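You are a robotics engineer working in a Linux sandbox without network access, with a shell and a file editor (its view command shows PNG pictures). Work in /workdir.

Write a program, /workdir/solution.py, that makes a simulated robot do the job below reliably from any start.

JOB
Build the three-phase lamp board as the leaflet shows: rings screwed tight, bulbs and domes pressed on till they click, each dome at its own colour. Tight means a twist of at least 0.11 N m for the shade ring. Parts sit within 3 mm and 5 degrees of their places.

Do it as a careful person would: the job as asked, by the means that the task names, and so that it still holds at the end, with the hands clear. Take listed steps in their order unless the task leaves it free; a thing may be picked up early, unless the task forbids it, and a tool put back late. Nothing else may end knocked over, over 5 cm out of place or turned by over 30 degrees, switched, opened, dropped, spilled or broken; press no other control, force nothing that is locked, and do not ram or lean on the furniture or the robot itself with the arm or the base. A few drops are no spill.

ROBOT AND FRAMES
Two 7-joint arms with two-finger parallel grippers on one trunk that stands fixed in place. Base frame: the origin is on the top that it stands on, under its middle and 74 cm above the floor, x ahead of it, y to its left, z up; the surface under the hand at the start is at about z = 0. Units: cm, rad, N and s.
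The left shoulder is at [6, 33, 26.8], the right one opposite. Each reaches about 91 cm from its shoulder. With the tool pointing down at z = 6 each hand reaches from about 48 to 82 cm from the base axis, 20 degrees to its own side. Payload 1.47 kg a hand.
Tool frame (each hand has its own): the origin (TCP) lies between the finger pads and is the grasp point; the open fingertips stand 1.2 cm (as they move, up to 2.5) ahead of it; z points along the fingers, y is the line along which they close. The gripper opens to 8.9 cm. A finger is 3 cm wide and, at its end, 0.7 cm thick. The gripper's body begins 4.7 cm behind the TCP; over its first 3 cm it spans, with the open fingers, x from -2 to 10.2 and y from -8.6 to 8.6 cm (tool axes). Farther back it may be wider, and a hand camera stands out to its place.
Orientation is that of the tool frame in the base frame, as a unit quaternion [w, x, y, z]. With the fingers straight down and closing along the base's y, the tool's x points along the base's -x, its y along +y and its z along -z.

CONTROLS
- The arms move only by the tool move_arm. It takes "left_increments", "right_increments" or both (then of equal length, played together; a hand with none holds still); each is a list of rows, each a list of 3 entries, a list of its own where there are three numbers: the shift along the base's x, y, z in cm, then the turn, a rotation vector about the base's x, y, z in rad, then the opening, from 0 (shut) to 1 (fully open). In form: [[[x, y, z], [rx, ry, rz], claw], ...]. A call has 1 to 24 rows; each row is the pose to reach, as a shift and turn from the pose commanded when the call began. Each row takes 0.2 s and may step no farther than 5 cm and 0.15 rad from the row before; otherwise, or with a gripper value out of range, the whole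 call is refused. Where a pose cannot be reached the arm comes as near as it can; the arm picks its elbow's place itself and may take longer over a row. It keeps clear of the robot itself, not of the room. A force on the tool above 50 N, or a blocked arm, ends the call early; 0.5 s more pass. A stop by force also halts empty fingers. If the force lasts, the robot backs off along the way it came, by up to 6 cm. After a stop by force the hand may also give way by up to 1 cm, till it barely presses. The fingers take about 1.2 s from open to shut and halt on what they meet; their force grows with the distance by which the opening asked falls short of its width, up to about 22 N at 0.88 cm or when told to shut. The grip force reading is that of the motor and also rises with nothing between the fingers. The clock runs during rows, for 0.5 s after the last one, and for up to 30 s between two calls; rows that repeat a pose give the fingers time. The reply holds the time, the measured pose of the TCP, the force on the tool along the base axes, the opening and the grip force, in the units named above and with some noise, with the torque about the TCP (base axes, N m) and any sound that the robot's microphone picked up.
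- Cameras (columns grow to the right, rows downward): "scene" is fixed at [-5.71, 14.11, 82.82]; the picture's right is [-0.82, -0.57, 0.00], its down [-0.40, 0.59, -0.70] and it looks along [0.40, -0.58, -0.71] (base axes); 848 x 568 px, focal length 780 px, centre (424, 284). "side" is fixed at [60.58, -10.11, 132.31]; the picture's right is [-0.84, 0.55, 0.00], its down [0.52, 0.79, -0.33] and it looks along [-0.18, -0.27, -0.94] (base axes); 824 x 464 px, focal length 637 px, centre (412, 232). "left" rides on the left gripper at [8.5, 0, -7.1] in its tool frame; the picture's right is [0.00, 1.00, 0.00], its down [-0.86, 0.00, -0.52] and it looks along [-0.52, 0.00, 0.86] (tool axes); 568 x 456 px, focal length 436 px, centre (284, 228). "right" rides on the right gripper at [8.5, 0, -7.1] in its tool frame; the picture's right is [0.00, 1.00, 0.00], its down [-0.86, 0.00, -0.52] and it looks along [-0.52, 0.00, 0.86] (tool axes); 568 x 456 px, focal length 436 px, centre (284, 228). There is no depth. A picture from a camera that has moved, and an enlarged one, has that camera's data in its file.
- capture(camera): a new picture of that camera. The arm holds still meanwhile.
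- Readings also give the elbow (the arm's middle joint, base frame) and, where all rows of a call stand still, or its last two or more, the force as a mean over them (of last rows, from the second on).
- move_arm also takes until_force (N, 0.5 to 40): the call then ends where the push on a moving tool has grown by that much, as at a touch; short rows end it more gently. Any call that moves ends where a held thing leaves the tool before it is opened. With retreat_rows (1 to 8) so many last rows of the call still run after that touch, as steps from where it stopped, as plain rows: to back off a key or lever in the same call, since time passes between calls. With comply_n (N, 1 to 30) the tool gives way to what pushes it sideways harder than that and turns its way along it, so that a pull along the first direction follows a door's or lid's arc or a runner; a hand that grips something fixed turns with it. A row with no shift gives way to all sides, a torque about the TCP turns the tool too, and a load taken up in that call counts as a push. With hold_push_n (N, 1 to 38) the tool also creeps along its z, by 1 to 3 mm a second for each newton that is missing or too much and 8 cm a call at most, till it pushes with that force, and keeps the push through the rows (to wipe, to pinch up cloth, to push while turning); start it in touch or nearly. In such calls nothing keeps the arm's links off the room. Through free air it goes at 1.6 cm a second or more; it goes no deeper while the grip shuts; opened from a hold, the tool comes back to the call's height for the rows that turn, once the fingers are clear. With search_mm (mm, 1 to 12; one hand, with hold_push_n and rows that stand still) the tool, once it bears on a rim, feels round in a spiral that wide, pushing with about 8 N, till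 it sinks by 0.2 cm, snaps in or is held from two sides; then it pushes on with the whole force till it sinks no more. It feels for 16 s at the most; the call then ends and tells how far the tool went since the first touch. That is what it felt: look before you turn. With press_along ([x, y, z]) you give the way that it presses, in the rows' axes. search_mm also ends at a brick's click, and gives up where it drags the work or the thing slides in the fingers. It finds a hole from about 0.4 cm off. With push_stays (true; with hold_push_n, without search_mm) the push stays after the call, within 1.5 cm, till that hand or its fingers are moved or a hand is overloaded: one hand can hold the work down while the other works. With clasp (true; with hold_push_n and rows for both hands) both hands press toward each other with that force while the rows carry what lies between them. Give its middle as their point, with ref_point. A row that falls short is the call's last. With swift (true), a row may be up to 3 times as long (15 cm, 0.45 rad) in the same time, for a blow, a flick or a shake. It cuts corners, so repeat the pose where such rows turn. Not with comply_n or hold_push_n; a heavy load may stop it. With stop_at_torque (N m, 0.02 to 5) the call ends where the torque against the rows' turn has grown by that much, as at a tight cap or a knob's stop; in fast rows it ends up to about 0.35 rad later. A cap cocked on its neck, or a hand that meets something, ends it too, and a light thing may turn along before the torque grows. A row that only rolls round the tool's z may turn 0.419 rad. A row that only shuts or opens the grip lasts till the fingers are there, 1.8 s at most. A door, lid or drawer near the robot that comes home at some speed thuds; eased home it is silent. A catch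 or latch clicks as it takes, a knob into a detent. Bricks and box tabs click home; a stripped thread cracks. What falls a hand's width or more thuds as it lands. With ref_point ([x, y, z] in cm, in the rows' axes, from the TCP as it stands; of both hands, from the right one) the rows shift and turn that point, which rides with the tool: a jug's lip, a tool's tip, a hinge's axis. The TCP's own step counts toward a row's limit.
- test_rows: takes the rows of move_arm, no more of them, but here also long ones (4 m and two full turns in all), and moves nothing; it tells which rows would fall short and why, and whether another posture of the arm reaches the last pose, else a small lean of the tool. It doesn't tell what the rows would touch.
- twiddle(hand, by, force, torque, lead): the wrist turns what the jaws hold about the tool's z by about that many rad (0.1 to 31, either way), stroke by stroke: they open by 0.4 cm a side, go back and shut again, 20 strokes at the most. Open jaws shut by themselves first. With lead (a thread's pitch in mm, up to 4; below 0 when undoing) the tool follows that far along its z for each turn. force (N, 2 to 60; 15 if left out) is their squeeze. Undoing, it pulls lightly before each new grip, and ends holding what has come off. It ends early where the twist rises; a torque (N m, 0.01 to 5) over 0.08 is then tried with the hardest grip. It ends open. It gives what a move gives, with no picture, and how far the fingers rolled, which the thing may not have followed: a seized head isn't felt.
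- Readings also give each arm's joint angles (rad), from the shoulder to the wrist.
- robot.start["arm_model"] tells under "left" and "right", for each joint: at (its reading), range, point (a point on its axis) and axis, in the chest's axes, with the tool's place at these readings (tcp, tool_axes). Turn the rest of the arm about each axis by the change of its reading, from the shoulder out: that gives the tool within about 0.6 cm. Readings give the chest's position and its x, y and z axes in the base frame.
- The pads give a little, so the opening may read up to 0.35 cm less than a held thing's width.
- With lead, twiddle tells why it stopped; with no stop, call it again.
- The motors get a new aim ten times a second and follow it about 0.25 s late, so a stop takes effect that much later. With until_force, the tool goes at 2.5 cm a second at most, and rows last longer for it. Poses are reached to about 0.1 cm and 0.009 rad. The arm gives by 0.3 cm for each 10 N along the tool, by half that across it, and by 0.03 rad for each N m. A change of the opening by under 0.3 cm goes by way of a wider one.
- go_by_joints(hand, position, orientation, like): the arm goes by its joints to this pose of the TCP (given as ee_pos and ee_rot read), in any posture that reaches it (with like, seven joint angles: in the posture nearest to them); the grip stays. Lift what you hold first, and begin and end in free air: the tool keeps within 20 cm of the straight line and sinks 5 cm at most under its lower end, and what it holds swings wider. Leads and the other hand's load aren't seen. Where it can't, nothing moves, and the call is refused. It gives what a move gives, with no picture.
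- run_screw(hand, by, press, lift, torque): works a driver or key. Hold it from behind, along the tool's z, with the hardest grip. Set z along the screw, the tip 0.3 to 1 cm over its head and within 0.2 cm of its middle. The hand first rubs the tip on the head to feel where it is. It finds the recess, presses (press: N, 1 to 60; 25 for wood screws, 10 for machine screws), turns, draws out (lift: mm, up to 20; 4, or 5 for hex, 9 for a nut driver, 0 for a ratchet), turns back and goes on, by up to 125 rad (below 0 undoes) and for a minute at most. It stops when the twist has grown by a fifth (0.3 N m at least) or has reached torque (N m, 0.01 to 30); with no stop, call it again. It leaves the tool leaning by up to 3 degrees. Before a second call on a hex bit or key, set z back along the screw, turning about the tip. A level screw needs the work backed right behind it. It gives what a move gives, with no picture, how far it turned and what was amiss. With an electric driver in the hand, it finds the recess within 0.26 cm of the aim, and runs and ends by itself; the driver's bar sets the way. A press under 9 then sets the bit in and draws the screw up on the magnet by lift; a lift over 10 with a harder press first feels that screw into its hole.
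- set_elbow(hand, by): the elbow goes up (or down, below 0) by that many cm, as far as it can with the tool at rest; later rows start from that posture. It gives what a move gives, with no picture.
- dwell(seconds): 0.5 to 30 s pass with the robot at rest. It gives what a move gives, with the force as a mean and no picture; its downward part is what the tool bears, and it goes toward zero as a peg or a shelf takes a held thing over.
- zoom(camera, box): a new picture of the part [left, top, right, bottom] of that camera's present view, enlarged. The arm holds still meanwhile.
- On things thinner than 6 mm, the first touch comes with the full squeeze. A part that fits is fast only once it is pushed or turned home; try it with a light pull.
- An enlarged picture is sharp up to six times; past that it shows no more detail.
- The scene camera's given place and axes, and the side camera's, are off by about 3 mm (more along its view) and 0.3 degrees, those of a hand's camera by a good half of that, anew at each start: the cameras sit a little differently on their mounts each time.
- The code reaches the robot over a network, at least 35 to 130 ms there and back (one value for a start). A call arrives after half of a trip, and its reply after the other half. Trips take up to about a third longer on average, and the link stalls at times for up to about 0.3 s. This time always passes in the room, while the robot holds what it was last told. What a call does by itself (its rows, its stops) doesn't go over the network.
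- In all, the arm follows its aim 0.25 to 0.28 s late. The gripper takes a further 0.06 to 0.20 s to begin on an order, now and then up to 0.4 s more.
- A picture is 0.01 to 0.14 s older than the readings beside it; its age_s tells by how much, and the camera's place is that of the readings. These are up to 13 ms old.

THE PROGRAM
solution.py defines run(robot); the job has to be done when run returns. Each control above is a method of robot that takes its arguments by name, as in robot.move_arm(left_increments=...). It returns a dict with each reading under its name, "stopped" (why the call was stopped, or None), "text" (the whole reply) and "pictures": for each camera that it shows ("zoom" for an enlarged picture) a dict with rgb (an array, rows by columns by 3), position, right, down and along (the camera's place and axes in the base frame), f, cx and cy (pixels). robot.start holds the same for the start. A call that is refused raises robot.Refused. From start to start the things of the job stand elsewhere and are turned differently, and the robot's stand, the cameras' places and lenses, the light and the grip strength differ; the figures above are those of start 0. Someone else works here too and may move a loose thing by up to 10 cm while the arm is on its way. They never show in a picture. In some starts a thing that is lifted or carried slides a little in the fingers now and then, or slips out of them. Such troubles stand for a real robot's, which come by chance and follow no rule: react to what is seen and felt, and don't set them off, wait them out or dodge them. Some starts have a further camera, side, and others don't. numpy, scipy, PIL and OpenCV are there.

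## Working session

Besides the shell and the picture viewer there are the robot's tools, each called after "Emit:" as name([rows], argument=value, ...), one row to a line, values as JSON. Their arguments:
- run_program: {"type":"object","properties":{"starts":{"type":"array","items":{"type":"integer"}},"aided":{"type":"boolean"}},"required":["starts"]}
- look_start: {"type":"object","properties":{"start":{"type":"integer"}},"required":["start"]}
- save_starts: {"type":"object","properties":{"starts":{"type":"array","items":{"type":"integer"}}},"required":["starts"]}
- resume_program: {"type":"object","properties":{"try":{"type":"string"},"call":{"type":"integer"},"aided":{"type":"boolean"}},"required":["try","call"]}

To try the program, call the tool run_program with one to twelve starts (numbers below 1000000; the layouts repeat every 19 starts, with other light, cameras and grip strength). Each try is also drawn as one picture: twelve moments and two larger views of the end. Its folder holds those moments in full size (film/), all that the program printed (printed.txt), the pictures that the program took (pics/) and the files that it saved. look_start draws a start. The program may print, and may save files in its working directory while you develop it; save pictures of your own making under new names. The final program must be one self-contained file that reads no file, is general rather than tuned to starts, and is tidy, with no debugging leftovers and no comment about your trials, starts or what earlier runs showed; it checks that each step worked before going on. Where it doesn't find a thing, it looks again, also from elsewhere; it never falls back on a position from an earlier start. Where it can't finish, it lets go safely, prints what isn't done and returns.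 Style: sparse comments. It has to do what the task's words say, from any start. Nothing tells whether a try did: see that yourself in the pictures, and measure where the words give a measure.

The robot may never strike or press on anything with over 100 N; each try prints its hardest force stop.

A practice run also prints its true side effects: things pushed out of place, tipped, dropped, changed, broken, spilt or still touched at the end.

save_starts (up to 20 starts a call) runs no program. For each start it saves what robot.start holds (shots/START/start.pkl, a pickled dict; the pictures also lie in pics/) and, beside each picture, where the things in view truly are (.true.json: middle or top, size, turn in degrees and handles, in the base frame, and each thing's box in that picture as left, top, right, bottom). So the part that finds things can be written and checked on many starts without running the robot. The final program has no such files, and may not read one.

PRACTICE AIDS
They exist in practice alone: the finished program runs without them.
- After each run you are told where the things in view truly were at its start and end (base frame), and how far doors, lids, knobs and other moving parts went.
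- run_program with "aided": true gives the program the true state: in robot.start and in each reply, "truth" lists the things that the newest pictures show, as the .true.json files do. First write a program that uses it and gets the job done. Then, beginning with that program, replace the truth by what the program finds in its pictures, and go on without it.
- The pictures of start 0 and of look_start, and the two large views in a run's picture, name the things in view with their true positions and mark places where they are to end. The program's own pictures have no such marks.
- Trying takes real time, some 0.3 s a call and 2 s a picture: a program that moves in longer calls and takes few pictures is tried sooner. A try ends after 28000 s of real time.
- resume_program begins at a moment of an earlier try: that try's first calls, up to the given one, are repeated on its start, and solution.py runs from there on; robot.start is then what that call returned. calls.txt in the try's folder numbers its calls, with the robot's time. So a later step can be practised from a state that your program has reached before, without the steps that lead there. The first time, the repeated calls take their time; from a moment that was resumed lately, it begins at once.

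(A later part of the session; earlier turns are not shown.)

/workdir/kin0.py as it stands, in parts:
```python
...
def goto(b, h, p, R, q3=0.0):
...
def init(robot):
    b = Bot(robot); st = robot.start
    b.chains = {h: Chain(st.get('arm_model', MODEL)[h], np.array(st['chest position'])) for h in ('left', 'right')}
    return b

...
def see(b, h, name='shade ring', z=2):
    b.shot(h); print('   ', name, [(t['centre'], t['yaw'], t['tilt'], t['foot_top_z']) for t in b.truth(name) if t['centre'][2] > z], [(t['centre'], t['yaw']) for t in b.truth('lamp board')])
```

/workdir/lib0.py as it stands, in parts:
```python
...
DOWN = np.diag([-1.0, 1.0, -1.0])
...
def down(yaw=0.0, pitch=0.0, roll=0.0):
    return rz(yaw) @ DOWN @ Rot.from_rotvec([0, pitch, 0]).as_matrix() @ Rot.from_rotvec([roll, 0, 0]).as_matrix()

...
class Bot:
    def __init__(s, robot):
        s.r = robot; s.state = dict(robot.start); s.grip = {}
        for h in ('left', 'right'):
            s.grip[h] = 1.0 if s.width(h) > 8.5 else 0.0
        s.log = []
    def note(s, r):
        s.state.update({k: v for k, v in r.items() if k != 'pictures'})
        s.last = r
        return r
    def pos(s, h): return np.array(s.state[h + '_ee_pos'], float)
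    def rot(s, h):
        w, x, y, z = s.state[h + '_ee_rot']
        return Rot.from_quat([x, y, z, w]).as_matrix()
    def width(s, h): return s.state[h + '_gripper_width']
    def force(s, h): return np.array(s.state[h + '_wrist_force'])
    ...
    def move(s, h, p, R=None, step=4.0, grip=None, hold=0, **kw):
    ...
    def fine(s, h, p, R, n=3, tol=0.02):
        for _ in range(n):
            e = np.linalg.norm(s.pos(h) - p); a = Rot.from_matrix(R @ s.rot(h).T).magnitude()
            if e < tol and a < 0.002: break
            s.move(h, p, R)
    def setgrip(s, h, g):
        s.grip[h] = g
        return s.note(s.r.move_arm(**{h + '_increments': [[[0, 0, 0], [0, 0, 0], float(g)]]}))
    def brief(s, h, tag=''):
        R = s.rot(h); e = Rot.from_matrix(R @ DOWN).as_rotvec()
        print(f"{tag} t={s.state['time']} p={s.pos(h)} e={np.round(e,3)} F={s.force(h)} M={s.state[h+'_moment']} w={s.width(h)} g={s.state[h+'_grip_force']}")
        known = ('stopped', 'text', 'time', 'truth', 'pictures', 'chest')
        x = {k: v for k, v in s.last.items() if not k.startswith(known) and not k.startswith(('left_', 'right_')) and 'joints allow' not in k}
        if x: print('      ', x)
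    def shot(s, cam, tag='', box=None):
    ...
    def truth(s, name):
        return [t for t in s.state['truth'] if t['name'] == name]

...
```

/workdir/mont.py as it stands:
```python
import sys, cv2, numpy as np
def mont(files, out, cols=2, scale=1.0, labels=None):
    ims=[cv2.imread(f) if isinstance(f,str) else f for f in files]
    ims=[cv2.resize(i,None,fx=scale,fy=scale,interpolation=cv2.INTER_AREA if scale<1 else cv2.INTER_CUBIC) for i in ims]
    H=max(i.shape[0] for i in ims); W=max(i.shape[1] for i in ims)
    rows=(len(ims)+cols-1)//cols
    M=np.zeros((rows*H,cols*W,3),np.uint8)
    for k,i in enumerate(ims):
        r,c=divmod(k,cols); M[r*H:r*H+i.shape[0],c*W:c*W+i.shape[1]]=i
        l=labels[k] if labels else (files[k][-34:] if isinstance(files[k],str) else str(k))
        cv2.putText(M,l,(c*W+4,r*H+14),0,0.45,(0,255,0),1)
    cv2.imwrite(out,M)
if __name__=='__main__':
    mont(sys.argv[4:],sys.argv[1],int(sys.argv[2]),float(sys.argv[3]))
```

Emit:
resume_program(try="009_start3", call=82, aided=true)

```text
start 3: the program ran to its end; ended at 200 s after 75 calls; force stops 0; side effects: pl ring is still touched; picture: runs/011_start3/film.png
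truly, at the start (base frame, cm): lamp board middle [35.1, -22.0, 3.5], turned -94.0 degrees; front plate middle [19.7, -18.5, 1.4], turned -87.0 degrees; guard bow middle [34.2, -40.5, 6.6], turned -10.0 degrees; shade ring middle [12.5, -7.6, 0.6], turned -9.0 degrees; push-in bulb middle [50.7, -12.7, 2.3], turned -117.0 degrees; red lamp dome middle [40.2, 8.6, 2.9], turned 128.0 degrees; shade ring middle [28.1, -1.8, 0.6], turned 53.0 degrees; push-in bulb middle [50.5, -18.1, 2.3], turned -95.0 degrees; yellow lamp dome middle [55.0, 8.1, 2.9], turned -153.0 degrees; shade ring middle [46.1, 1.2, 0.6], turned -117.0 degrees; push-in bulb middle [43.2, -22.2, 2.3], turned 180.0 degrees; blue lamp dome middle [22.3, 5.1, 2.9], turned -99.0 degrees; guard stand middle [34.2, -40.5, 1.8], turned -10.0 degrees; lamp board leaflet middle [63.4, -19.5, 13.3], turned -90.0 degrees; bulb block middle [45.6, -17.3, 0.7], turned -85.0 degrees; fan regulator middle [45.0, 24.3, 2.0], turned -90.0 degrees
truly, at the end (base frame, cm): lamp board middle [33.3, -22.4, 3.5], turned -109.0 degrees; front plate middle [33.3, -22.3, 4.2], turned -109.0 degrees; guard bow middle [34.2, -40.5, 6.6], turned -10.0 degrees; shade ring middle [12.5, -7.6, 0.6], turned -9.0 degrees; push-in bulb middle [50.7, -12.7, 2.3], turned -117.0 degrees; red lamp dome middle [40.2, 8.6, 2.9], turned 128.0 degrees; shade ring middle [35.2, -16.7, 5.0], turned 29.0 degrees; push-in bulb middle [50.5, -18.1, 2.3], turned -95.0 degrees; yellow lamp dome middle [55.0, 8.1, 2.9], turned -153.0 degrees; shade ring middle [46.1, 1.2, 0.6], turned -117.0 degrees; push-in bulb middle [43.2, -22.2, 2.3], turned 180.0 degrees; blue lamp dome middle [22.3, 5.1, 2.9], turned -99.0 degrees; bulb block middle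 [45.6, -17.3, 0.7], turned -85.0 degrees; plate rest middle [19.7, -18.5, 0.6], turned -87.0 degrees; guard stand middle [34.2, -40.5, 1.8], turned -10.0 degrees; lamp board leaflet middle [63.4, -19.5, 13.3], turned -90.0 degrees
[34.8, -22.6]) ['truth']
9 -0.249 [-0.17, 0.0, 0.07] [-0.26, 0.05, 0.03] [ 0.3 -0.3  0. ] 3.99 (50.0, -94.0, 144.0, [4.4, 5.6], [34.8, -22.6]) ['truth']
10 -0.285 [-0.09, -0.02, 0.09] [-0.13, 0.03, 0.05] [0.  0.4 0.3] 3.99 (48.0, -94.0, 142.0, [4.4, 5.6], [34.8, -22.6]) ['truth']
11 -0.319 [-0.22, 0.07, 0.13] [-0.23, 0.12, 0.06] [ 1.1  0.2 -0.5] 3.98 (46.0, -94.0, 140.0, [4.4, 5.7], [34.9, -22.7]) ['truth']
12 -0.368 [-0.16, 0.02, 0.05] [-0.1, -0.07, -0.03] [ 0.6 -0.2 -0.5] 3.98 (44.0, -95.0, 139.0, [4.4, 5.6], [34.7, -22.6]) ['truth']
13 -0.403 [0.03, -0.02, 0.16] [-0.13, -0.05, -0.06] [ 0.5  0.1 -0.8] 3.98 (42.0, -97.0, 139.0, [4.4, 5.6], [34.4, -22.6]) ['truth']
14 -0.45 [-0.18, 0.01, 0.06] [-0.13, 0.01, 0.0] [-0.1  0.8  0.1] 3.98 (40.0, -99.0, 139.0, [4.4, 5.6], [34.3, -22.6]) ['truth']
15 -0.483 [-0.11, -0.03, 0.08] [-0.13, 0.06, 0.06] [-0.1  0.9 -0.2] 3.98 (38.0, -100.0, 138.0, [4.4, 5.6], [34.1, -22.6]) ['truth']
16 -0.524 [-0.01, -0.07, 0.12] [-0.15, 0.1, 0.04] [0.5 0.5 0.4] 3.98 (36.0, -102.0, 138.0, [4.4, 5.6], [34.0, -22.5]) ['truth']
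17 -0.561 [0.06, -0.05, 0.05] [0.0, -0.07, 0.01] [-0.1 -0.2 -0.1] 3.98 (34.0, -103.0, 137.0, [4.4, 5.6], [33.8, -22.4]) ['truth']
18 -0.609 [0.13, -0.03, 0.04] [-0.06, -0.02, -0.04] [-0.2  0.4  0.7] 3.98 (32.0, -105.0, 137.0, [4.4, 5.6], [33.5, -22.4]) ['truth']
19 -0.645 [-0.2, 0.09, 0.1] [-0.17, 0.07, 0.05] [0.9 0.6 0.2] 3.98 (31.0, -107.0, 138.0, [4.4, 5.6], [33.4, -22.3]) ['truth']
20 -0.688 [-0.09, 0.06, 0.09] [-0.16, 0.01, -0.09] [ 0.7 -0.4  0.2] 3.98 (29.0, -109.0, 138.0, [4.4, 5.6], [33.3, -22.4]) ['truth']
21 -0.726 [0.05, -0.14, -0.07] [-0.1, -0.01, -0.01] [2.3 1.5 2.9] 3.9 (29.0, -109.0, 138.0, [4.4, 5.6], [33.3, -22.4]) ['truth']
time: 199.4
left_ee_pos: [35.17, -16.6, 7.24]
left_ee_rot: [0.002, 0.355, 0.935, -0.003]
left_wrist_force: [2.3, 1.5, 2.9]
left_mean force: [2.25, -0.62, 1.64]
left_moment: [-0.1, -0.01, -0.01]
left_gripper_width: 3.9
left_grip_force: 26.1
left_joint angles: [0.066, 1.573, 1.698, 1.682, -1.56, 1.693, -2.119]
left_elbow: [34.95, 25.87, 27.32]
right_ee_pos: [44.97, -38.0, 44.98]
right_ee_rot: [-0.002, 0.25, 0.968, 0.002]
right_wrist_force: [0.1, -1.0, 0.4]
right_mean force: [0.16, -0.09, -0.01]
right_moment: [0.01, -0.01, 0.01]
right_gripper_width: 8.87
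right_grip_force: 0.0
right_joint angles: [-0.133, -0.202, 0.003, 1.613, 0.003, 1.735, -2.766]
right_elbow: [5.52, -32.81, 56.66]
chest position: [-0.0, 0.02, 26.79]
chest axes: [[1.0, 0.0, 0.0], [0.0, 1.0, 0.0], [0.0, 0.0, 1.0]]
```

```bash
cd /workdir; head -22 runs/011_start3/printed.txt; grep -n "" runs/009_start3/printed.txt | tail -32
```

```text
open t=122.8 p=[ 35.07 -16.5    7.37] e=[ 0.002  0.005 -1.668] F=[0.2 1.3 0.1] M=[0.03, 0.02, 0.03] w=4.88 g=0.1
[ 0.073  1.566  1.698  1.676 -1.55   1.702 -3.061]
back t=129.8 p=[ 35.14 -16.53   7.23] e=[-0.007 -0.004  1.504] F=[0.3 0.3 0.1] M=[-0.03, 0.04, 0.01] w=4.88 g=0.2
[ 0.068  1.564  1.691  1.682 -1.557  1.689  0.115] (150.0, -93.0, 243.0, [4.5, 5.7], [34.7, -22.4])
regrip t=131.7 p=[ 35.14 -16.55   7.26] e=[-0.004 -0.004  1.503] F=[-2.   1.2 -0.3] M=[-0.01, 0.0, -0.05] w=3.99 g=27.2
(150.0, -94.0, 244.0, [4.5, 5.7], [34.8, -22.4])
turn t=134.2 p=[ 35.05 -16.55   7.21] e=[-0.008 -0.002  0.152] F=[-0.4  0.9 -0.1] M=[0.03, -0.03, -0.01] w=3.99 g=27.4
None (73.0, -94.0, 167.0, [4.4, 5.6], [34.8, -22.5])
0 0.116 [0.0, 0.0, -0.02] [-0.04, 0.01, 0.02] [ 0.1  2.5 -0.6] 3.99 (71.0, -94.0, 165.0, [4.4, 5.6], [34.8, -22.6]) ['truth']
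1 0.072 [-0.02, 0.02, 0.01] [-0.02, 0.02, -0.03] [ 0.2 -0.2  0.6] 3.99 (68.0, -94.0, 162.0, [4.4, 5.6], [34.9, -22.7]) ['truth']
2 0.032 [0.01, -0.06, 0.01] [0.01, -0.06, 0.0] [ 1.3 -0.7  0.7] 3.99 (66.0, -94.0, 160.0, [4.4, 5.6], [34.8, -22.6]) ['truth']
3 -0.006 [-0.01, 0.01, 0.03] [-0.01, -0.01, -0.01] [ 0.9 -0.4 -0.4] 3.99 (64.0, -94.0, 158.0, [4.4, 5.6], [34.8, -22.6]) ['truth']
4 -0.048 [0.02, 0.03, 0.02] [0.0, 0.01, 0.04] [0.9 0.7 0.4] 3.99 (61.0, -94.0, 155.0, [4.4, 5.6], [34.8, -22.6]) ['truth']
5 -0.088 [0.0, -0.01, -0.02] [0.0, 0.03, 0.01] [ 0.5 -0.3  0.3] 3.99 (59.0, -94.0, 153.0, [4.4, 5.6], [34.8, -22.6]) ['truth']
6 -0.126 [-0.03, 0.0, -0.02] [0.04, 0.01, -0.01] [ 0.6 -0.1 -1.7] 3.99 (57.0, -94.0, 151.0, [4.5, 5.7], [34.8, -22.6]) ['truth']
7 -0.17 [-0.02, 0.04, 0.0] [-0.04, -0.03, 0.01] [ 0.2  1.  -0.4] 3.99 (54.0, -94.0, 148.0, [4.4, 5.6], [34.8, -22.6]) ['truth']
8 -0.204 [-0.04, -0.03, 0.09] [-0.01, 0.02, 0.02] [0.6 0.5 0.3] 3.99 (52.0, -94.0, 146.0, [4.4, 5.6], [34.8, -22.6]) ['truth']
9 -0.249 [-0.17, 0.0, 0.07] [-0.26, 0.05, 0.03] [ 0.3 -0.3  0. ] 3.99 (50.0, -94.0, 144.0, [4.4, 5.6], [34.8, -22.6]) ['truth']
10 -0.285 [-0.09, -0.02, 0.09] [-0.13, 0.03, 0.05] [0.  0.4 0.3] 3.99 (48.0, -94.0, 142.0, [4.4, 5.6], [34.8, -22.6]) ['truth']
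11 -0.319 [-0.22, 0.07, 0.13] [-0.23, 0.12, 0.06] [ 1.1  0.2 -0.5] 3.98 (46.0, -94.0, 140.0, [4.4, 5.7], [34.9, -22.7]) ['truth']
12 -0.368 [-0.16, 0.02, 0.05] [-0.1, -0.07, -0.03] [ 0.6 -0.2 -0.5] 3.98 (44.0, -95.0, 139.0, [4.4, 5.6], [34.7, -22.6]) ['truth']
13 -0.403 [0.03, -0.02, 0.16] [-0.13, -0.05, -0.06] [ 0.5  0.1 -0.8] 3.98 (42.0, -97.0, 139.0, [4.4, 5.6], [34.4, -22.6]) ['truth']
22:regrip t=105.3 p=[ 35.06 -16.61   7.34] e=[0.    0.004 0.301] F=[-0.3 -0.5  0.1] M=[0.01, -0.02, 0.0] w=3.99 g=27.0
23:turn t=108.8 p=[ 35.04 -16.57   7.27] e=[-0.002  0.002 -1.67 ] F=[1.4 0.3 2.7] M=[0.0, 0.01, 0.02] w=3.99 g=27.3
24:       {'left hand out of reach, approached as far as the arm can': 'row 14 (row 14: joint 7 at its end (1 is at the shoulder); short by 0.0 cm and 0.14 rad)'}
25:None
26:    shade ring [([35.0, -16.6, 5.1], -97.0, 0, [4.5, 5.7])] [([34.7, -22.6, 3.5], -93.0)]
27:regrip t=118.4 p=[ 35.   -16.55   7.34] e=[-0.002  0.     0.305] F=[-0.6  1.1  0.2] M=[0.03, 0.0, 0.01] w=3.95 g=27.2
28:turn t=122.6 p=[ 35.04 -16.51   7.31] e=[-0.     0.007 -1.668] F=[-0.9 -0.6 -1.6] M=[0.0, -0.02, 0.02] w=3.95 g=26.8
29:       {'left hand out of reach, approached as far as the arm can': 'row 14 (row 14: joint 7 at its end (1 is at the shoulder); short by 0.1 cm and 0.122 rad)'}
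30:None
31:    shade ring [([35.0, -16.5, 5.1], 150.0, 0, [4.5, 5.7])] [([34.7, -22.5, 3.5], -93.0)]
32:regrip t=133.1 p=[ 35.02 -16.57   7.36] e=[ 0.008 -0.002  0.301] F=[-0.2  0.3  2.4] M=[0.02, 0.01, 0.01] w=3.88 g=27.2
33:turn t=136.4 p=[ 35.07 -16.62   7.29] e=[ 0.004 -0.004 -1.463] F=[0.  0.3 2. ] M=[-0.06, 0.09, -0.1] w=3.88 g=26.7
34:       {'left hand out of reach, approached as far as the arm can': 'row 14 (row 14: joint 7 at its end (1 is at the shoulder); short by 0.0 cm and 0.122 rad)'}
35:stopped in row 14 (left hand): the torque grew by the amount asked; the commanded pose is now the measured one
36:    shade ring [([35.1, -16.6, 5.0], 51.0, 0, [4.4, 5.6])] [([34.7, -22.6, 3.5], -93.0)]
37:dwell t=138.1 p=[ 35.07 -16.62   7.29] e=[ 0.004 -0.004 -1.46 ] F=[0.2 0.1 0.8] M=[-0.05, 0.01, -0.01] w=3.88 g=27.1
38:step t=139.5 p=[ 35.15 -16.65   7.29] e=[ 0.002 -0.002 -1.499] F=[0.5 0.  0.7] M=[-0.1, 0.14, 0.06] w=3.88 g=26.8
39:step t=140.9 p=[ 35.16 -16.65   7.28] e=[ 0.002 -0.002 -1.54 ] F=[0.9 0.  0.2] M=[0.11, -0.09, 0.07] w=3.88 g=26.2
40:    shade ring [([35.2, -16.6, 5.0], 46.0, 0, [4.4, 5.6])] [([34.8, -22.6, 3.5], -94.0)]
41:step t=142.4 p=[ 35.11 -16.62   7.28] e=[-0.    -0.004 -1.574] F=[ 2.7  0.4 -0.6] M=[-0.11, 0.11, 0.1] w=3.88 g=26.4
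42:step t=143.8 p=[ 35.09 -16.59   7.28] e=[-0.    -0.004 -1.613] F=[0.5 0.5 0.6] M=[-0.04, 0.15, 0.17] w=3.88 g=26.9
43:    shade ring [([35.1, -16.6, 5.0], 42.0, 0, [4.4, 5.6])] [([34.6, -22.6, 3.5], -94.0)]
44:step t=145.3 p=[ 35.11 -16.58   7.28] e=[ 0.002 -0.004 -1.657] F=[ 0.1  0.1 -0.1] M=[-0.08, 0.06, 0.26] w=3.83 g=27.0
45:step t=146.7 p=[ 35.22 -16.41   7.28] e=[-0.    -0.007 -1.67 ] F=[-1.2 -1.5  0.2] M=[-0.06, 0.17, -0.01] w=3.83 g=26.6
46:       {'left hand out of reach, approached as far as the arm can': 'row 4 (row 4: joint 7 at its end (1 is at the shoulder); short by 0.3 cm and 0.035 rad)'}
47:    shade ring [([35.2, -16.4, 5.0], 39.0, 0, [4.4, 5.6])] [([34.7, -22.4, 3.5], -95.0)]
48:step t=148.2 p=[ 35.29 -16.37   7.26] e=[-0.    -0.002 -1.67 ] F=[-0.3 -1.2 -0.3] M=[0.02, -0.16, -0.14] w=3.83 g=26.7
49:step t=149.6 p=[ 35.29 -16.37   7.26] e=[-0.    -0.005 -1.668] F=[-0.6 -1.  -0.1] M=[0.11, 0.07, -0.09] w=3.83 g=26.4
50:    shade ring [([35.3, -16.4, 5.0], 39.0, 0, [4.4, 5.6])] [([34.7, -22.4, 3.5], -95.0)]
51:step t=151.1 p=[ 35.29 -16.37   7.26] e=[-0.    -0.002 -1.668] F=[-0.3 -0.5  0.3] M=[-0.01, 0.1, -0.05] w=3.83 g=26.8
52:step t=152.5 p=[ 35.29 -16.37   7.26] e=[-0.    -0.005 -1.668] F=[ 0.6 -0.8  0.7] M=[0.01, 0.14, 0.06] w=3.83 g=26.4
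53:    shade ring [([35.3, -16.4, 5.0], 39.0, 0, [4.4, 5.6])] [([34.7, -22.4, 3.5], -95.0)]
```

```bash
cd /workdir; sed -n 80,116p runs/011_start3/calls.txt
```

```text
80 116.5 s move_arm
81 118.4 s move_arm
82 120.8 s move_arm
83 122.8 s move_arm
84 126.0 s move_arm
85 129.0 s move_arm
86 129.8 s move_arm
87 129.9 s capture
88 131.7 s move_arm
89 131.8 s capture
90 134.2 s move_arm
91 134.3 s capture
92 135.5 s move_arm
93 137.1 s dwell
94 137.2 s capture
95 138.3 s move_arm
96 139.9 s dwell
97 140.0 s capture
98 141.2 s move_arm
99 142.8 s dwell
100 142.9 s capture
101 144.1 s move_arm
102 145.7 s dwell
103 145.8 s capture
104 147.0 s move_arm
105 148.6 s dwell
106 148.7 s capture
107 149.9 s move_arm
108 151.5 s dwell
109 151.6 s capture
110 153.6 s move_arm
111 155.2 s dwell
112 155.3 s capture
113 156.5 s move_arm
114 158.1 s dwell
115 158.2 s capture
116 159.4 s move_arm
```

```bash
cd /workdir; cat > exp.py <<'EOF'
def ringstate(b,h):
    b.shot(h); t = [t for t in b.truth('shade ring') if t['centre'][2] > 2][0]; bd = b.truth('lamp board')[0]
    return (t['yaw'], bd['yaw'], t['yaw'] - bd['yaw'], t['foot_top_z'], bd['centre'][:2])
def run(robot):
    b = init(robot); h = 'left'
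    b.grip['right'] = 1; b.grip[h]=0
    b.brief(h,'start')
    b.note(robot.move_arm(left_increments=[[[0, 0, -0.15*i], [0, 0, 0], 0] for i in (1,2,3,3,3)])); b.brief(h,'press'); print(ringstate(b,h))
    for k in range(30):
        r=b.note(robot.move_arm(left_increments=[[[0, 0, 0], [0, 0, -0.05], 0]] * 3, hold_push_n=12)); m1 = b.state['left_moment']
        print(k, np.round(Rot.from_matrix(b.rot(h) @ DOWN).as_rotvec()[2], 3), b.pos(h), m1, b.force(h), b.width(h), ringstate(b,h), [(k,r[k]) for k in r if not k.startswith(('left','right','chest','time','text','stop','pict','truth'))])
    print(b.last['text'])
EOF
cat lib0.py kin0.py exp.py > solution.py
```

```text
(no output)
```

Emit:
resume_program(try="011_start3", call=107, aided=true)

```text
start 3: the program crashed; ended at 150 s after 0 calls; force stops 0; side effects: pl ring is still touched; picture: runs/012_start3/film.png
truly, at the start (base frame, cm): lamp board middle [35.1, -22.0, 3.5], turned -94.0 degrees; front plate middle [19.7, -18.5, 1.4], turned -87.0 degrees; guard bow middle [34.2, -40.5, 6.6], turned -10.0 degrees; shade ring middle [12.5, -7.6, 0.6], turned -9.0 degrees; push-in bulb middle [50.7, -12.7, 2.3], turned -117.0 degrees; red lamp dome middle [40.2, 8.6, 2.9], turned 128.0 degrees; shade ring middle [28.1, -1.8, 0.6], turned 53.0 degrees; push-in bulb middle [50.5, -18.1, 2.3], turned -95.0 degrees; yellow lamp dome middle [55.0, 8.1, 2.9], turned -153.0 degrees; shade ring middle [46.1, 1.2, 0.6], turned -117.0 degrees; push-in bulb middle [43.2, -22.2, 2.3], turned 180.0 degrees; blue lamp dome middle [22.3, 5.1, 2.9], turned -99.0 degrees; guard stand middle [34.2, -40.5, 1.8], turned -10.0 degrees; lamp board leaflet middle [63.4, -19.5, 13.3], turned -90.0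 degrees; bulb block middle [45.6, -17.3, 0.7], turned -85.0 degrees; fan regulator middle [45.0, 24.3, 2.0], turned -90.0 degrees
truly, at the end (base frame, cm): lamp board middle [34.8, -22.6, 3.5], turned -94.0 degrees; front plate middle [34.7, -22.6, 4.2], turned -94.0 degrees; guard bow middle [34.2, -40.5, 6.6], turned -10.0 degrees; shade ring middle [12.5, -7.6, 0.6], turned -9.0 degrees; push-in bulb middle [50.7, -12.7, 2.3], turned -117.0 degrees; red lamp dome middle [40.2, 8.6, 2.9], turned 128.0 degrees; shade ring middle [35.2, -16.6, 5.0], turned 59.0 degrees; push-in bulb middle [50.5, -18.1, 2.3], turned -95.0 degrees; yellow lamp dome middle [55.0, 8.1, 2.9], turned -153.0 degrees; shade ring middle [46.1, 1.2, 0.6], turned -117.0 degrees; push-in bulb middle [43.2, -22.2, 2.3], turned 180.0 degrees; blue lamp dome middle [22.3, 5.1, 2.9], turned -99.0 degrees; bulb block middle [45.6, -17.3, 0.7], turned -85.0 degrees; plate rest middle [19.7, -18.5, 0.6], turned -87.0 degrees; guard stand middle [34.2, -40.5, 1.8], turned -10.0 degrees; lamp board leaflet middle [63.4, -19.5, 13.3], turned -90.0 degrees
start t=149.8 p=[ 35.05 -16.63   7.18] e=[-0.008 -0.002 -0.088] F=[ 1.8  1.1 -0.8] M=[-0.27, -0.03, 0.01] w=3.94 g=26.9
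Traceback (most recent call last):
  File "solution.py", line 168, in run
    b.brief(h,'start')
    ~~~~~~~^^^^^^^^^^^
  File "solution.py", line 62, in brief
    x = {k: v for k, v in s.last.items() if not k.startswith(known) and not k.startswith(('left_', 'right_')) and 'joints allow' not in k}
                          ^^^^^^
AttributeError: 'Bot' object has no attribute 'last'
```

```bash
cd /workdir; head -36 runs/012_start3/printed.txt
```

```text
start t=149.8 p=[ 35.05 -16.63   7.18] e=[-0.008 -0.002 -0.088] F=[ 1.8  1.1 -0.8] M=[-0.27, -0.03, 0.01] w=3.94 g=26.9
Traceback (most recent call last):
  File "solution.py", line 168, in run
    b.brief(h,'start')
    ~~~~~~~^^^^^^^^^^^
  File "solution.py", line 62, in brief
    x = {k: v for k, v in s.last.items() if not k.startswith(known) and not k.startswith(('left_', 'right_')) and 'joints allow' not in k}
                          ^^^^^^
AttributeError: 'Bot' object has no attribute 'last'
```

```bash
cd /workdir; sed -i 's/        s.log = \[\]/        s.log = []; s.last = {}/' lib0.py; cat lib0.py kin0.py exp.py > solution.py
```

```text
(no output)
```

Emit:
resume_program(try="011_start3", call=107, aided=true)

```text
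start 3: the program ran to its end; ended at 191 s after 62 calls; force stops 0; side effects: pl plate is still touched; pl ring is still touched; picture: runs/013_start3/film.png
truly, at the start (base frame, cm): lamp board middle [35.1, -22.0, 3.5], turned -94.0 degrees; front plate middle [19.7, -18.5, 1.4], turned -87.0 degrees; guard bow middle [34.2, -40.5, 6.6], turned -10.0 degrees; shade ring middle [12.5, -7.6, 0.6], turned -9.0 degrees; push-in bulb middle [50.7, -12.7, 2.3], turned -117.0 degrees; red lamp dome middle [40.2, 8.6, 2.9], turned 128.0 degrees; shade ring middle [28.1, -1.8, 0.6], turned 53.0 degrees; push-in bulb middle [50.5, -18.1, 2.3], turned -95.0 degrees; yellow lamp dome middle [55.0, 8.1, 2.9], turned -153.0 degrees; shade ring middle [46.1, 1.2, 0.6], turned -117.0 degrees; push-in bulb middle [43.2, -22.2, 2.3], turned 180.0 degrees; blue lamp dome middle [22.3, 5.1, 2.9], turned -99.0 degrees; guard stand middle [34.2, -40.5, 1.8], turned -10.0 degrees; lamp board leaflet middle [63.4, -19.5, 13.3], turned -90.0 degrees; bulb block middle [45.6, -17.3, 0.7], turned -85.0 degrees; fan regulator middle [45.0, 24.3, 2.0], turned -90.0 degrees
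truly, at the end (base frame, cm): lamp board middle [32.3, -22.1, 3.5], turned -117.0 degrees; front plate middle [32.3, -22.1, 4.2], turned -117.0 degrees; guard bow middle [34.2, -40.5, 6.6], turned -10.0 degrees; shade ring middle [12.5, -7.6, 0.6], turned -9.0 degrees; push-in bulb middle [50.7, -12.7, 2.3], turned -117.0 degrees; red lamp dome middle [40.2, 8.6, 2.9], turned 128.0 degrees; shade ring middle [35.1, -16.8, 5.0], turned 13.0 degrees; push-in bulb middle [50.5, -18.1, 2.3], turned -95.0 degrees; yellow lamp dome middle [55.0, 8.1, 2.9], turned -153.0 degrees; shade ring middle [46.1, 1.2, 0.6], turned -117.0 degrees; push-in bulb middle [43.2, -22.2, 2.3], turned 180.0 degrees; blue lamp dome middle [22.3, 5.1, 2.9], turned -99.0 degrees; bulb block middle [45.6, -17.3, 0.7], turned -85.0 degrees; plate rest middle [19.7, -18.5, 0.6], turned -87.0 degrees; guard stand middle [34.2, -40.5, 1.8], turned -10.0 degrees; lamp board leaflet middle [63.4, -19.5, 13.3], turned -90.0 degrees
17 -0.968 [ 35.08 -16.64   6.83] [0.12, 0.13, 0.6] [-1.5  1.6 11.4] 3.91 (24.0, -107.0, 131.0, [4.4, 5.6], [33.4, -22.4]) []
18 -1.015 [ 35.07 -16.66   6.83] [0.21, 0.04, 0.63] [-2.   2.4 10.9] 3.91 (22.0, -109.0, 131.0, [4.4, 5.6], [33.2, -22.4]) []
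19 -1.066 [ 35.07 -16.66   6.83] [0.07, 0.03, 0.5] [-2.4  1.3 11. ] 3.91 (20.0, -111.0, 131.0, [4.4, 5.6], [32.9, -22.3]) []
20 -1.119 [ 35.03 -16.67   6.84] [0.2, -0.1, 0.48] [-1.9  1.7 11.3] 3.95 (18.0, -114.0, 132.0, [4.4, 5.6], [32.7, -22.3]) []
21 -1.169 [ 35.01 -16.67   6.84] [0.13, 0.04, 0.51] [-1.8  2.1 12.5] 3.95 (15.0, -116.0, 131.0, [4.4, 5.6], [32.5, -22.2]) []
22 -1.215 [ 35.01 -16.64   6.84] [0.09, 0.15, 0.56] [-1.9  2.  11.7] 3.95 (15.0, -116.0, 131.0, [4.4, 5.6], [32.4, -22.1]) []
23 -1.27 [ 35.02 -16.64   6.84] [0.14, 0.07, 0.54] [-1.6  1.3 11.3] 4.02 (14.0, -117.0, 131.0, [4.4, 5.6], [32.3, -22.1]) []
24 -1.323 [ 35.02 -16.62   6.84] [0.1, 0.08, 0.47] [-1.4  1.7 12.7] 4.02 (13.0, -117.0, 130.0, [4.4, 5.6], [32.3, -22.1]) []
25 -1.375 [ 35.06 -16.58   6.83] [0.1, 0.0, 0.28] [-1.6  1.9 11.3] 4.02 (13.0, -117.0, 130.0, [4.4, 5.6], [32.3, -22.1]) []
26 -1.424 [ 35.08 -16.59   6.83] [0.12, -0.23, 0.34] [-1.9  1.  11.4] 3.97 (13.0, -117.0, 130.0, [4.4, 5.6], [32.3, -22.1]) []
27 -1.473 [ 35.09 -16.62   6.83] [0.08, -0.01, 0.23] [-1.2  0.  10.5] 3.97 (13.0, -117.0, 130.0, [4.4, 5.6], [32.3, -22.1]) []
28 -1.531 [ 35.1  -16.61   6.83] [0.14, 0.09, 0.24] [-1.   0.9 10.8] 3.92 (13.0, -117.0, 130.0, [4.4, 5.6], [32.3, -22.1]) []
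29 -1.574 [ 35.11 -16.55   6.84] [0.16, 0.04, 0.45] [-1.5  3.  11.8] 3.88 (13.0, -117.0, 130.0, [4.4, 5.6], [32.3, -22.1]) []
time: 190.6
left_ee_pos: [35.11, -16.55, 6.84]
left_ee_rot: [0.001, 0.708, 0.706, -0.001]
left_wrist_force: [-1.5, 3.0, 11.8]
left_mean force: [-1.25, 3.96, 12.36]
left_moment: [0.16, 0.04, 0.45]
left_gripper_width: 3.88
left_grip_force: 24.7
left_joint angles: [0.061, 1.494, 1.625, 1.682, -1.489, 1.613, -2.971]
left_elbow: [34.87, 25.97, 29.49]
right_ee_pos: [44.98, -37.97, 45.0]
right_ee_rot: [-0.002, 0.25, 0.968, 0.001]
right_wrist_force: [0.2, -0.2, 0.3]
right_mean force: [0.29, -0.23, -0.05]
right_moment: [0.0, -0.02, -0.01]
right_gripper_width: 8.87
right_grip_force: 0.1
right_joint angles: [-0.133, -0.202, 0.003, 1.613, 0.003, 1.735, -2.766]
right_elbow: [5.22, -33.14, 56.5]
left joints allow a turn about the tool's z of: [0.0, -6.109]
chest position: [-0.0, 0.02, 26.79]
chest axes: [[1.0, 0.0, 0.0001], [0.0, 1.0, -0.0001], [-0.0001, 0.0001, 1.0]]
```

```bash
cd /workdir; head -36 runs/013_start3/printed.txt
```

```text
start t=149.8 p=[ 35.05 -16.63   7.18] e=[-0.008 -0.002 -0.088] F=[ 1.8  1.1 -0.8] M=[-0.27, -0.03, 0.01] w=3.94 g=26.9
press t=151.4 p=[ 35.04 -16.63   7.17] e=[-0.008 -0.002 -0.09 ] F=[-1.   2.1  7.4] M=[-0.14, -0.02, 0.03] w=3.94 g=26.9
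(59.0, -94.0, 153.0, [4.4, 5.6], [34.8, -22.6])
0 -0.136 [ 35.05 -16.63   7.17] [0.17, 0.06, 0.03] [-2.9  2.9 10.8] 3.94 (57.0, -94.0, 151.0, [4.4, 5.6], [34.8, -22.6]) []
1 -0.184 [ 35.05 -16.61   7.16] [0.12, 0.01, 0.02] [-0.1  0.9 10.9] 3.94 (54.0, -94.0, 148.0, [4.4, 5.6], [34.8, -22.6]) []
2 -0.233 [ 35.04 -16.62   7.15] [0.06, 0.02, 0.01] [-0.9  2.2 12. ] 3.94 (51.0, -94.0, 145.0, [4.4, 5.6], [34.8, -22.6]) []
3 -0.283 [ 35.04 -16.61   7.13] [-0.06, 0.02, 0.07] [-0.4  2.  10.7] 3.94 (49.0, -94.0, 143.0, [4.4, 5.6], [34.8, -22.6]) []
4 -0.336 [ 35.07 -16.6    7.1 ] [0.04, 0.01, 0.02] [-0.2  4.1 10.6] 3.94 (47.0, -94.0, 141.0, [4.4, 5.6], [34.8, -22.6]) []
5 -0.387 [ 35.08 -16.6    7.04] [0.1, -0.01, 0.08] [ 0.2  4.6 11.7] 3.94 (47.0, -94.0, 141.0, [4.4, 5.6], [34.8, -22.6]) []
6 -0.438 [ 35.1  -16.63   6.96] [0.13, 0.0, -0.06] [-0.9  3.7 12.3] 3.92 (47.0, -94.0, 141.0, [4.4, 5.6], [34.8, -22.6]) []
7 -0.483 [ 35.12 -16.63   6.92] [0.2, 0.08, 0.07] [-1.2  3.8 12. ] 3.87 (46.0, -94.0, 140.0, [4.4, 5.6], [34.8, -22.6]) []
8 -0.528 [ 35.12 -16.63   6.91] [0.23, 0.01, 0.17] [-1.7  1.8 12.6] 3.87 (44.0, -94.0, 138.0, [4.4, 5.6], [34.8, -22.6]) []
9 -0.58 [ 35.13 -16.61   6.88] [-0.11, -0.03, 0.21] [-1.8  4.1 10.5] 3.87 (41.0, -94.0, 135.0, [4.4, 5.6], [34.8, -22.7]) []
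10 -0.626 [ 35.13 -16.62   6.86] [-0.05, 0.1, 0.34] [-0.8  5.  12. ] 3.87 (39.0, -94.0, 133.0, [4.4, 5.6], [34.8, -22.7]) []
11 -0.664 [ 35.14 -16.62   6.85] [-0.05, 0.04, 0.41] [ 0.6  3.4 12.2] 3.87 (38.0, -94.0, 132.0, [4.4, 5.6], [34.8, -22.7]) []
12 -0.719 [ 35.08 -16.61   6.84] [0.07, 0.0, 0.56] [-1.1  2.  12.3] 3.87 (36.0, -96.0, 132.0, [4.4, 5.6], [34.5, -22.6]) []
13 -0.767 [ 35.06 -16.59   6.84] [0.2, -0.03, 0.48] [-1.4  0.2  9.9] 3.87 (33.0, -98.0, 131.0, [4.4, 5.6], [34.2, -22.6]) []
14 -0.816 [ 35.08 -16.6    6.83] [0.29, -0.02, 0.51] [-2.1  0.9 12.3] 3.87 (31.0, -101.0, 132.0, [4.4, 5.6], [34.0, -22.6]) []
15 -0.866 [ 35.05 -16.59   6.83] [0.2, 0.0, 0.52] [-2.3  4.4 12.6] 3.91 (28.0, -103.0, 131.0, [4.4, 5.6], [33.7, -22.5]) []
16 -0.918 [ 35.11 -16.63   6.83] [0.23, -0.02, 0.63] [-1.   3.  12.6] 3.91 (27.0, -104.0, 131.0, [4.4, 5.6], [33.7, -22.5]) []
17 -0.968 [ 35.08 -16.64   6.83] [0.12, 0.13, 0.6] [-1.5  1.6 11.4] 3.91 (24.0, -107.0, 131.0, [4.4, 5.6], [33.4, -22.4]) []
18 -1.015 [ 35.07 -16.66   6.83] [0.21, 0.04, 0.63] [-2.   2.4 10.9] 3.91 (22.0, -109.0, 131.0, [4.4, 5.6], [33.2, -22.4]) []
19 -1.066 [ 35.07 -16.66   6.83] [0.07, 0.03, 0.5] [-2.4  1.3 11. ] 3.91 (20.0, -111.0, 131.0, [4.4, 5.6], [32.9, -22.3]) []
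20 -1.119 [ 35.03 -16.67   6.84] [0.2, -0.1, 0.48] [-1.9  1.7 11.3] 3.95 (18.0, -114.0, 132.0, [4.4, 5.6], [32.7, -22.3]) []
21 -1.169 [ 35.01 -16.67   6.84] [0.13, 0.04, 0.51] [-1.8  2.1 12.5] 3.95 (15.0, -116.0, 131.0, [4.4, 5.6], [32.5, -22.2]) []
22 -1.215 [ 35.01 -16.64   6.84] [0.09, 0.15, 0.56] [-1.9  2.  11.7] 3.95 (15.0, -116.0, 131.0, [4.4, 5.6], [32.4, -22.1]) []
23 -1.27 [ 35.02 -16.64   6.84] [0.14, 0.07, 0.54] [-1.6  1.3 11.3] 4.02 (14.0, -117.0, 131.0, [4.4, 5.6], [32.3, -22.1]) []
24 -1.323 [ 35.02 -16.62   6.84] [0.1, 0.08, 0.47] [-1.4  1.7 12.7] 4.02 (13.0, -117.0, 130.0, [4.4, 5.6], [32.3, -22.1]) []
25 -1.375 [ 35.06 -16.58   6.83] [0.1, 0.0, 0.28] [-1.6  1.9 11.3] 4.02 (13.0, -117.0, 130.0, [4.4, 5.6], [32.3, -22.1]) []
26 -1.424 [ 35.08 -16.59   6.83] [0.12, -0.23, 0.34] [-1.9  1.  11.4] 3.97 (13.0, -117.0, 130.0, [4.4, 5.6], [32.3, -22.1]) []
27 -1.473 [ 35.09 -16.62   6.83] [0.08, -0.01, 0.23] [-1.2  0.  10.5] 3.97 (13.0, -117.0, 130.0, [4.4, 5.6], [32.3, -22.1]) []
28 -1.531 [ 35.1  -16.61   6.83] [0.14, 0.09, 0.24] [-1.   0.9 10.8] 3.92 (13.0, -117.0, 130.0, [4.4, 5.6], [32.3, -22.1]) []
29 -1.574 [ 35.11 -16.55   6.84] [0.16, 0.04, 0.45] [-1.5  3.  11.8] 3.88 (13.0, -117.0, 130.0, [4.4, 5.6], [32.3, -22.1]) []
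time: 190.6
left_ee_pos: [35.11, -16.55, 6.84]
left_ee_rot: [0.001, 0.708, 0.706, -0.001]
```

```bash
cd /workdir; ls runs/004_start3 runs/005_start3 | tr '\n' ' '; python3 mont.py v/m1.png 3 0.8 $(ls runs/004_start3/*bulb*.png runs/004_start3/*dome*.png runs/004_start3/*ring*.png | head -6)
```

```text
runs/004_start3: board0.pkl board0.png board1.pkl board1.png board2.pkl board2.png board3.pkl board3.png board4.pkl board4.png board5.pkl board5.png bow0.pkl bow0.png bow1.pkl bow1.png bulb0.pkl bulb0.png bulb0z.pkl bulb0z.png bulb1.pkl bulb1.png bulb1z.pkl bulb1z.png calls.txt dome0.pkl dome0.png dome0z.pkl dome0z.png dome1.pkl dome1.png dome1z.pkl dome1z.png film film.png late0.pkl late0.png late1.pkl late1.png pics printed.txt ring0.pkl ring0.png ring0z.pkl ring0z.png ring1.pkl ring1.png ring1z.pkl ring1z.png solution.py  runs/005_start3: calls.txt film film.png g0_0.45.pkl g0_0.45.png g0_1.pkl g0_1.png g1_0.45.pkl g1_0.45.png g1_1.pkl g1_1.png g2_0.0.pkl g2_0.0.png g2_0.45.pkl g2_0.45.png g2_1.pkl g2_1.png g3_0.0.pkl g3_0.0.png g3_0.45.pkl g3_0.45.png g3_1.pkl g3_1.png gz0_0.45.pkl gz0_0.45.png gz0_1.pkl gz0_1.png gz3_0.0.pkl gz3_0.0.png gz3_0.45.pkl gz3_0.45.png gz3_1.pkl gz3_1.png own_0.0.pkl own_0.0.png own_0.45.pkl own_0.45.png own_1.pkl own_1.png pics printed.txt room0.pkl room0.png room1.pkl room1.png room2.pkl room2.png room3.pkl room3.png room4.pkl room4.png room5.pkl room5.png scene0.pkl scene0.png scene1.pkl scene1.png scene2.pkl scene2.png scene3.pkl scene3.png scene4.pkl scene4.png scene5.pkl scene5.png side0.pkl side0.png side1.pkl side1.png side2.pkl side2.png side3.pkl side3.png side4.pkl side4.png side5.pkl side5.png solution.py 
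```

View /workdir/v/m1.png

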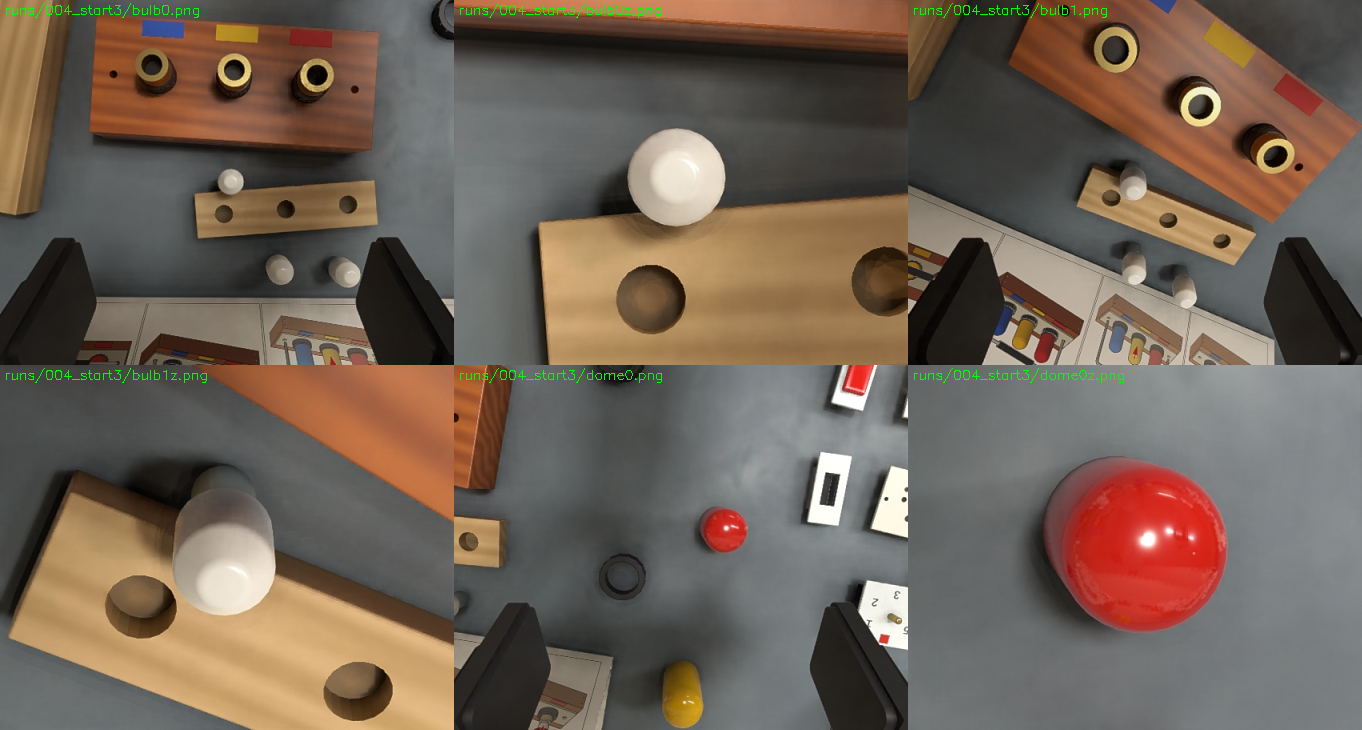

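```bash
cd /workdir; cat > exp.py <<'EOF'
def st(b,h,name,z=4):
    b.shot('scene'); print('   ',name,[(t['centre'], t['yaw'], t['tilt'], t['foot_top_z']) for t in b.truth(name) if t['centre'][2] > z], [(t['centre'], t['yaw']) for t in b.truth('lamp board')])
def run(robot):
    b = init(robot); h = 'left'
    b.grip['right'] = 1; b.grip[h]=0
    b.setgrip(h,0.6); b.move(h, b.pos(h)+[0,0,20])
    R=down(0.0)
    P=np.array([43.2,-22.2,0]); H=np.array([35.17,-16.6,0])
    b.setgrip(h,0.45)
    goto(b,h,P+[0,0,22],R); b.move(h,P+[0,0,9],R); b.fine(h,P+[0,0,9],R,1); b.shot(h,'bulb_over'); b.move(h,P+[0,0,4.8],R,step=2); b.brief(h,'at bulb')
    b.setgrip(h,0); b.brief(h,'grip'); b.shot(h,'bulb_grip'); 
    b.move(h,P+[0,0,15],R); b.move(h,H+[0,0,15],R); b.move(h,H+[0,0,12.6],R); b.fine(h,H+[0,0,12.6],R,2); b.brief(h,'over'); b.shot(h,'bulb_above'); see(b,h,'push-in bulb',5)
    for k in range(14):
        r=b.move(h,b.pos(h)*[0,0,1]+H+[0,0,-0.3] if k<3 else b.pos(h)+[0,0,-0.3],R,step=0.15,hold=1); b.brief(h,f'down{k}'); see(b,h,'push-in bulb',5)
        if b.force(h)[2]>30: break
    b.shot(h,'bulb_in')
    b.setgrip(h,0.45); b.move(h,H+[0,0,18],R); st(b,h,'push-in bulb'); b.shot(h,'bulb_done')
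EOF
cat lib0.py kin0.py exp.py > solution.py
```

```text
(no output)
```

Emit:
resume_program(try="011_start3", call=107, aided=true)

```text
start 3: the program ran to its end; ended at 193 s after 50 calls; force stops 0; side effects: none; picture: runs/014_start3/film.png
truly, at the start (base frame, cm): lamp board middle [35.1, -22.0, 3.5], turned -94.0 degrees; front plate middle [19.7, -18.5, 1.4], turned -87.0 degrees; guard bow middle [34.2, -40.5, 6.6], turned -10.0 degrees; shade ring middle [12.5, -7.6, 0.6], turned -9.0 degrees; push-in bulb middle [50.7, -12.7, 2.3], turned -117.0 degrees; red lamp dome middle [40.2, 8.6, 2.9], turned 128.0 degrees; shade ring middle [28.1, -1.8, 0.6], turned 53.0 degrees; push-in bulb middle [50.5, -18.1, 2.3], turned -95.0 degrees; yellow lamp dome middle [55.0, 8.1, 2.9], turned -153.0 degrees; shade ring middle [46.1, 1.2, 0.6], turned -117.0 degrees; push-in bulb middle [43.2, -22.2, 2.3], turned 180.0 degrees; blue lamp dome middle [22.3, 5.1, 2.9], turned -99.0 degrees; guard stand middle [34.2, -40.5, 1.8], turned -10.0 degrees; lamp board leaflet middle [63.4, -19.5, 13.3], turned -90.0 degrees; bulb block middle [45.6, -17.3, 0.7], turned -85.0 degrees; fan regulator middle [45.0, 24.3, 2.0], turned -90.0 degrees
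truly, at the end (base frame, cm): lamp board middle [34.7, -22.7, 3.5], turned -93.0 degrees; front plate middle [34.7, -22.7, 4.2], turned -93.0 degrees; guard bow middle [34.2, -40.5, 6.6], turned -10.0 degrees; shade ring middle [12.5, -7.6, 0.6], turned -9.0 degrees; push-in bulb middle [50.7, -12.7, 2.3], turned -117.0 degrees; red lamp dome middle [40.2, 8.6, 2.9], turned 128.0 degrees; shade ring middle [35.1, -16.7, 5.0], turned 60.0 degrees; push-in bulb middle [50.5, -18.1, 2.3], turned -95.0 degrees; yellow lamp dome middle [55.0, 8.1, 2.9], turned -153.0 degrees; shade ring middle [46.1, 1.2, 0.6], turned -117.0 degrees; push-in bulb middle [35.1, -16.7, 8.0], turned 179.0 degrees; blue lamp dome middle [22.3, 5.1, 2.9], turned -99.0 degrees; bulb block middle [45.6, -17.3, 0.7], turned -85.0 degrees; plate rest middle [19.7, -18.5, 0.6], turned -87.0 degrees; guard stand middle [34.2, -40.5, 1.8], turned -10.0 degrees; lamp board leaflet middle [63.4, -19.5, 13.3], turned -90.0 degrees
 9.2], 180.0, 0, [6.9, 11.5])] [([34.8, -22.6, 3.5], -94.0)]
down3 t=173.4 p=[ 35.19 -16.58  11.41] e=[-0.002 -0.004  0.   ] F=[ 1.7 -1.7 -0.5] M=[-0.05, -0.09, 0.01] w=2.11 g=27.2
    push-in bulb [([35.1, -16.6, 9.0], 180.0, 0, [6.6, 11.3])] [([34.8, -22.6, 3.5], -94.0)]
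down4 t=175.0 p=[ 35.16 -16.61  11.1 ] e=[-0.002 -0.004  0.   ] F=[ 2.  -0.6 -0.1] M=[0.01, -0.11, 0.01] w=2.11 g=28.1
    push-in bulb [([35.0, -16.6, 8.6], 180.0, 0, [6.3, 11.0])] [([34.7, -22.6, 3.5], -94.0)]
down5 t=176.5 p=[ 35.13 -16.61  10.71] e=[0.    0.004 0.   ] F=[ 1.1 -0.6 -0.1] M=[-0.02, -0.01, 0.02] w=2.11 g=28.2
    push-in bulb [([35.0, -16.6, 8.3], 180.0, 0, [5.9, 10.6])] [([34.7, -22.6, 3.5], -93.0)]
down6 t=178.0 p=[ 35.15 -16.64  10.6 ] e=[0.    0.004 0.   ] F=[ 0.2 -0.4  2.5] M=[0.01, 0.01, -0.03] w=2.11 g=28.0
    push-in bulb [([35.0, -16.6, 8.1], 180.0, 0, [5.8, 10.5])] [([34.7, -22.6, 3.5], -93.0)]
down7 t=179.5 p=[ 35.15 -16.6   10.49] e=[0.    0.002 0.002] F=[-0.2  1.1  5.5] M=[0.0, -0.01, 0.0] w=2.11 g=28.1
       {'heard': 'snap'}
    push-in bulb [([35.0, -16.6, 8.0], 180.0, 0, [5.7, 10.4])] [([34.7, -22.6, 3.5], -93.0)]
down8 t=181.0 p=[ 35.13 -16.59  10.49] e=[-0.002 -0.006  0.002] F=[-1.   3.7 11.5] M=[0.22, 0.12, 0.0] w=2.11 g=28.3
    push-in bulb [([35.0, -16.6, 8.0], 180.0, 0, [5.7, 10.4])] [([34.7, -22.6, 3.5], -93.0)]
down9 t=182.5 p=[ 35.16 -16.62  10.49] e=[ 0.002  0.002 -0.006] F=[-3.9  7.2 16.6] M=[0.21, 0.06, -0.01] w=2.11 g=28.0
    push-in bulb [([35.0, -16.6, 8.0], 179.0, 0, [5.7, 10.4])] [([34.7, -22.6, 3.5], -93.0)]
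down10 t=184.0 p=[ 35.24 -16.8   10.49] e=[-0.002 -0.002  0.002] F=[-3.9  6.6 21.3] M=[0.23, 0.12, 0.07] w=2.11 g=28.0
    push-in bulb [([35.1, -16.8, 8.0], 179.0, 0, [5.7, 10.4])] [([34.8, -22.8, 3.5], -93.0)]
down11 t=185.5 p=[ 35.25 -16.82  10.49] e=[-0.002 -0.002  0.002] F=[-5.6 10.3 26.3] M=[0.27, 0.17, 0.02] w=2.11 g=27.9
    push-in bulb [([35.1, -16.8, 8.0], 179.0, 0, [5.7, 10.4])] [([34.8, -22.8, 3.5], -93.0)]
down12 t=187.0 p=[ 35.26 -16.79  10.43] e=[-0.004 -0.004  0.002] F=[-4.9  9.2 26.4] M=[0.3, 0.13, 0.01] w=2.11 g=27.1
    push-in bulb [([35.1, -16.8, 8.0], 179.0, 0, [5.7, 10.4])] [([34.8, -22.8, 3.5], -93.0)]
down13 t=188.5 p=[ 35.34 -16.82  10.04] e=[ 0.    -0.004 -0.006] F=[-3.2  7.2 26.4] M=[0.16, 0.14, -0.03] w=2.11 g=27.8
    push-in bulb [([35.1, -16.8, 8.0], 179.0, 0, [5.7, 10.4])] [([34.8, -22.8, 3.5], -93.0)]
    push-in bulb [([35.1, -16.7, 8.0], 179.0, 0, [5.7, 10.4])] [([34.7, -22.7, 3.5], -93.0)]
```

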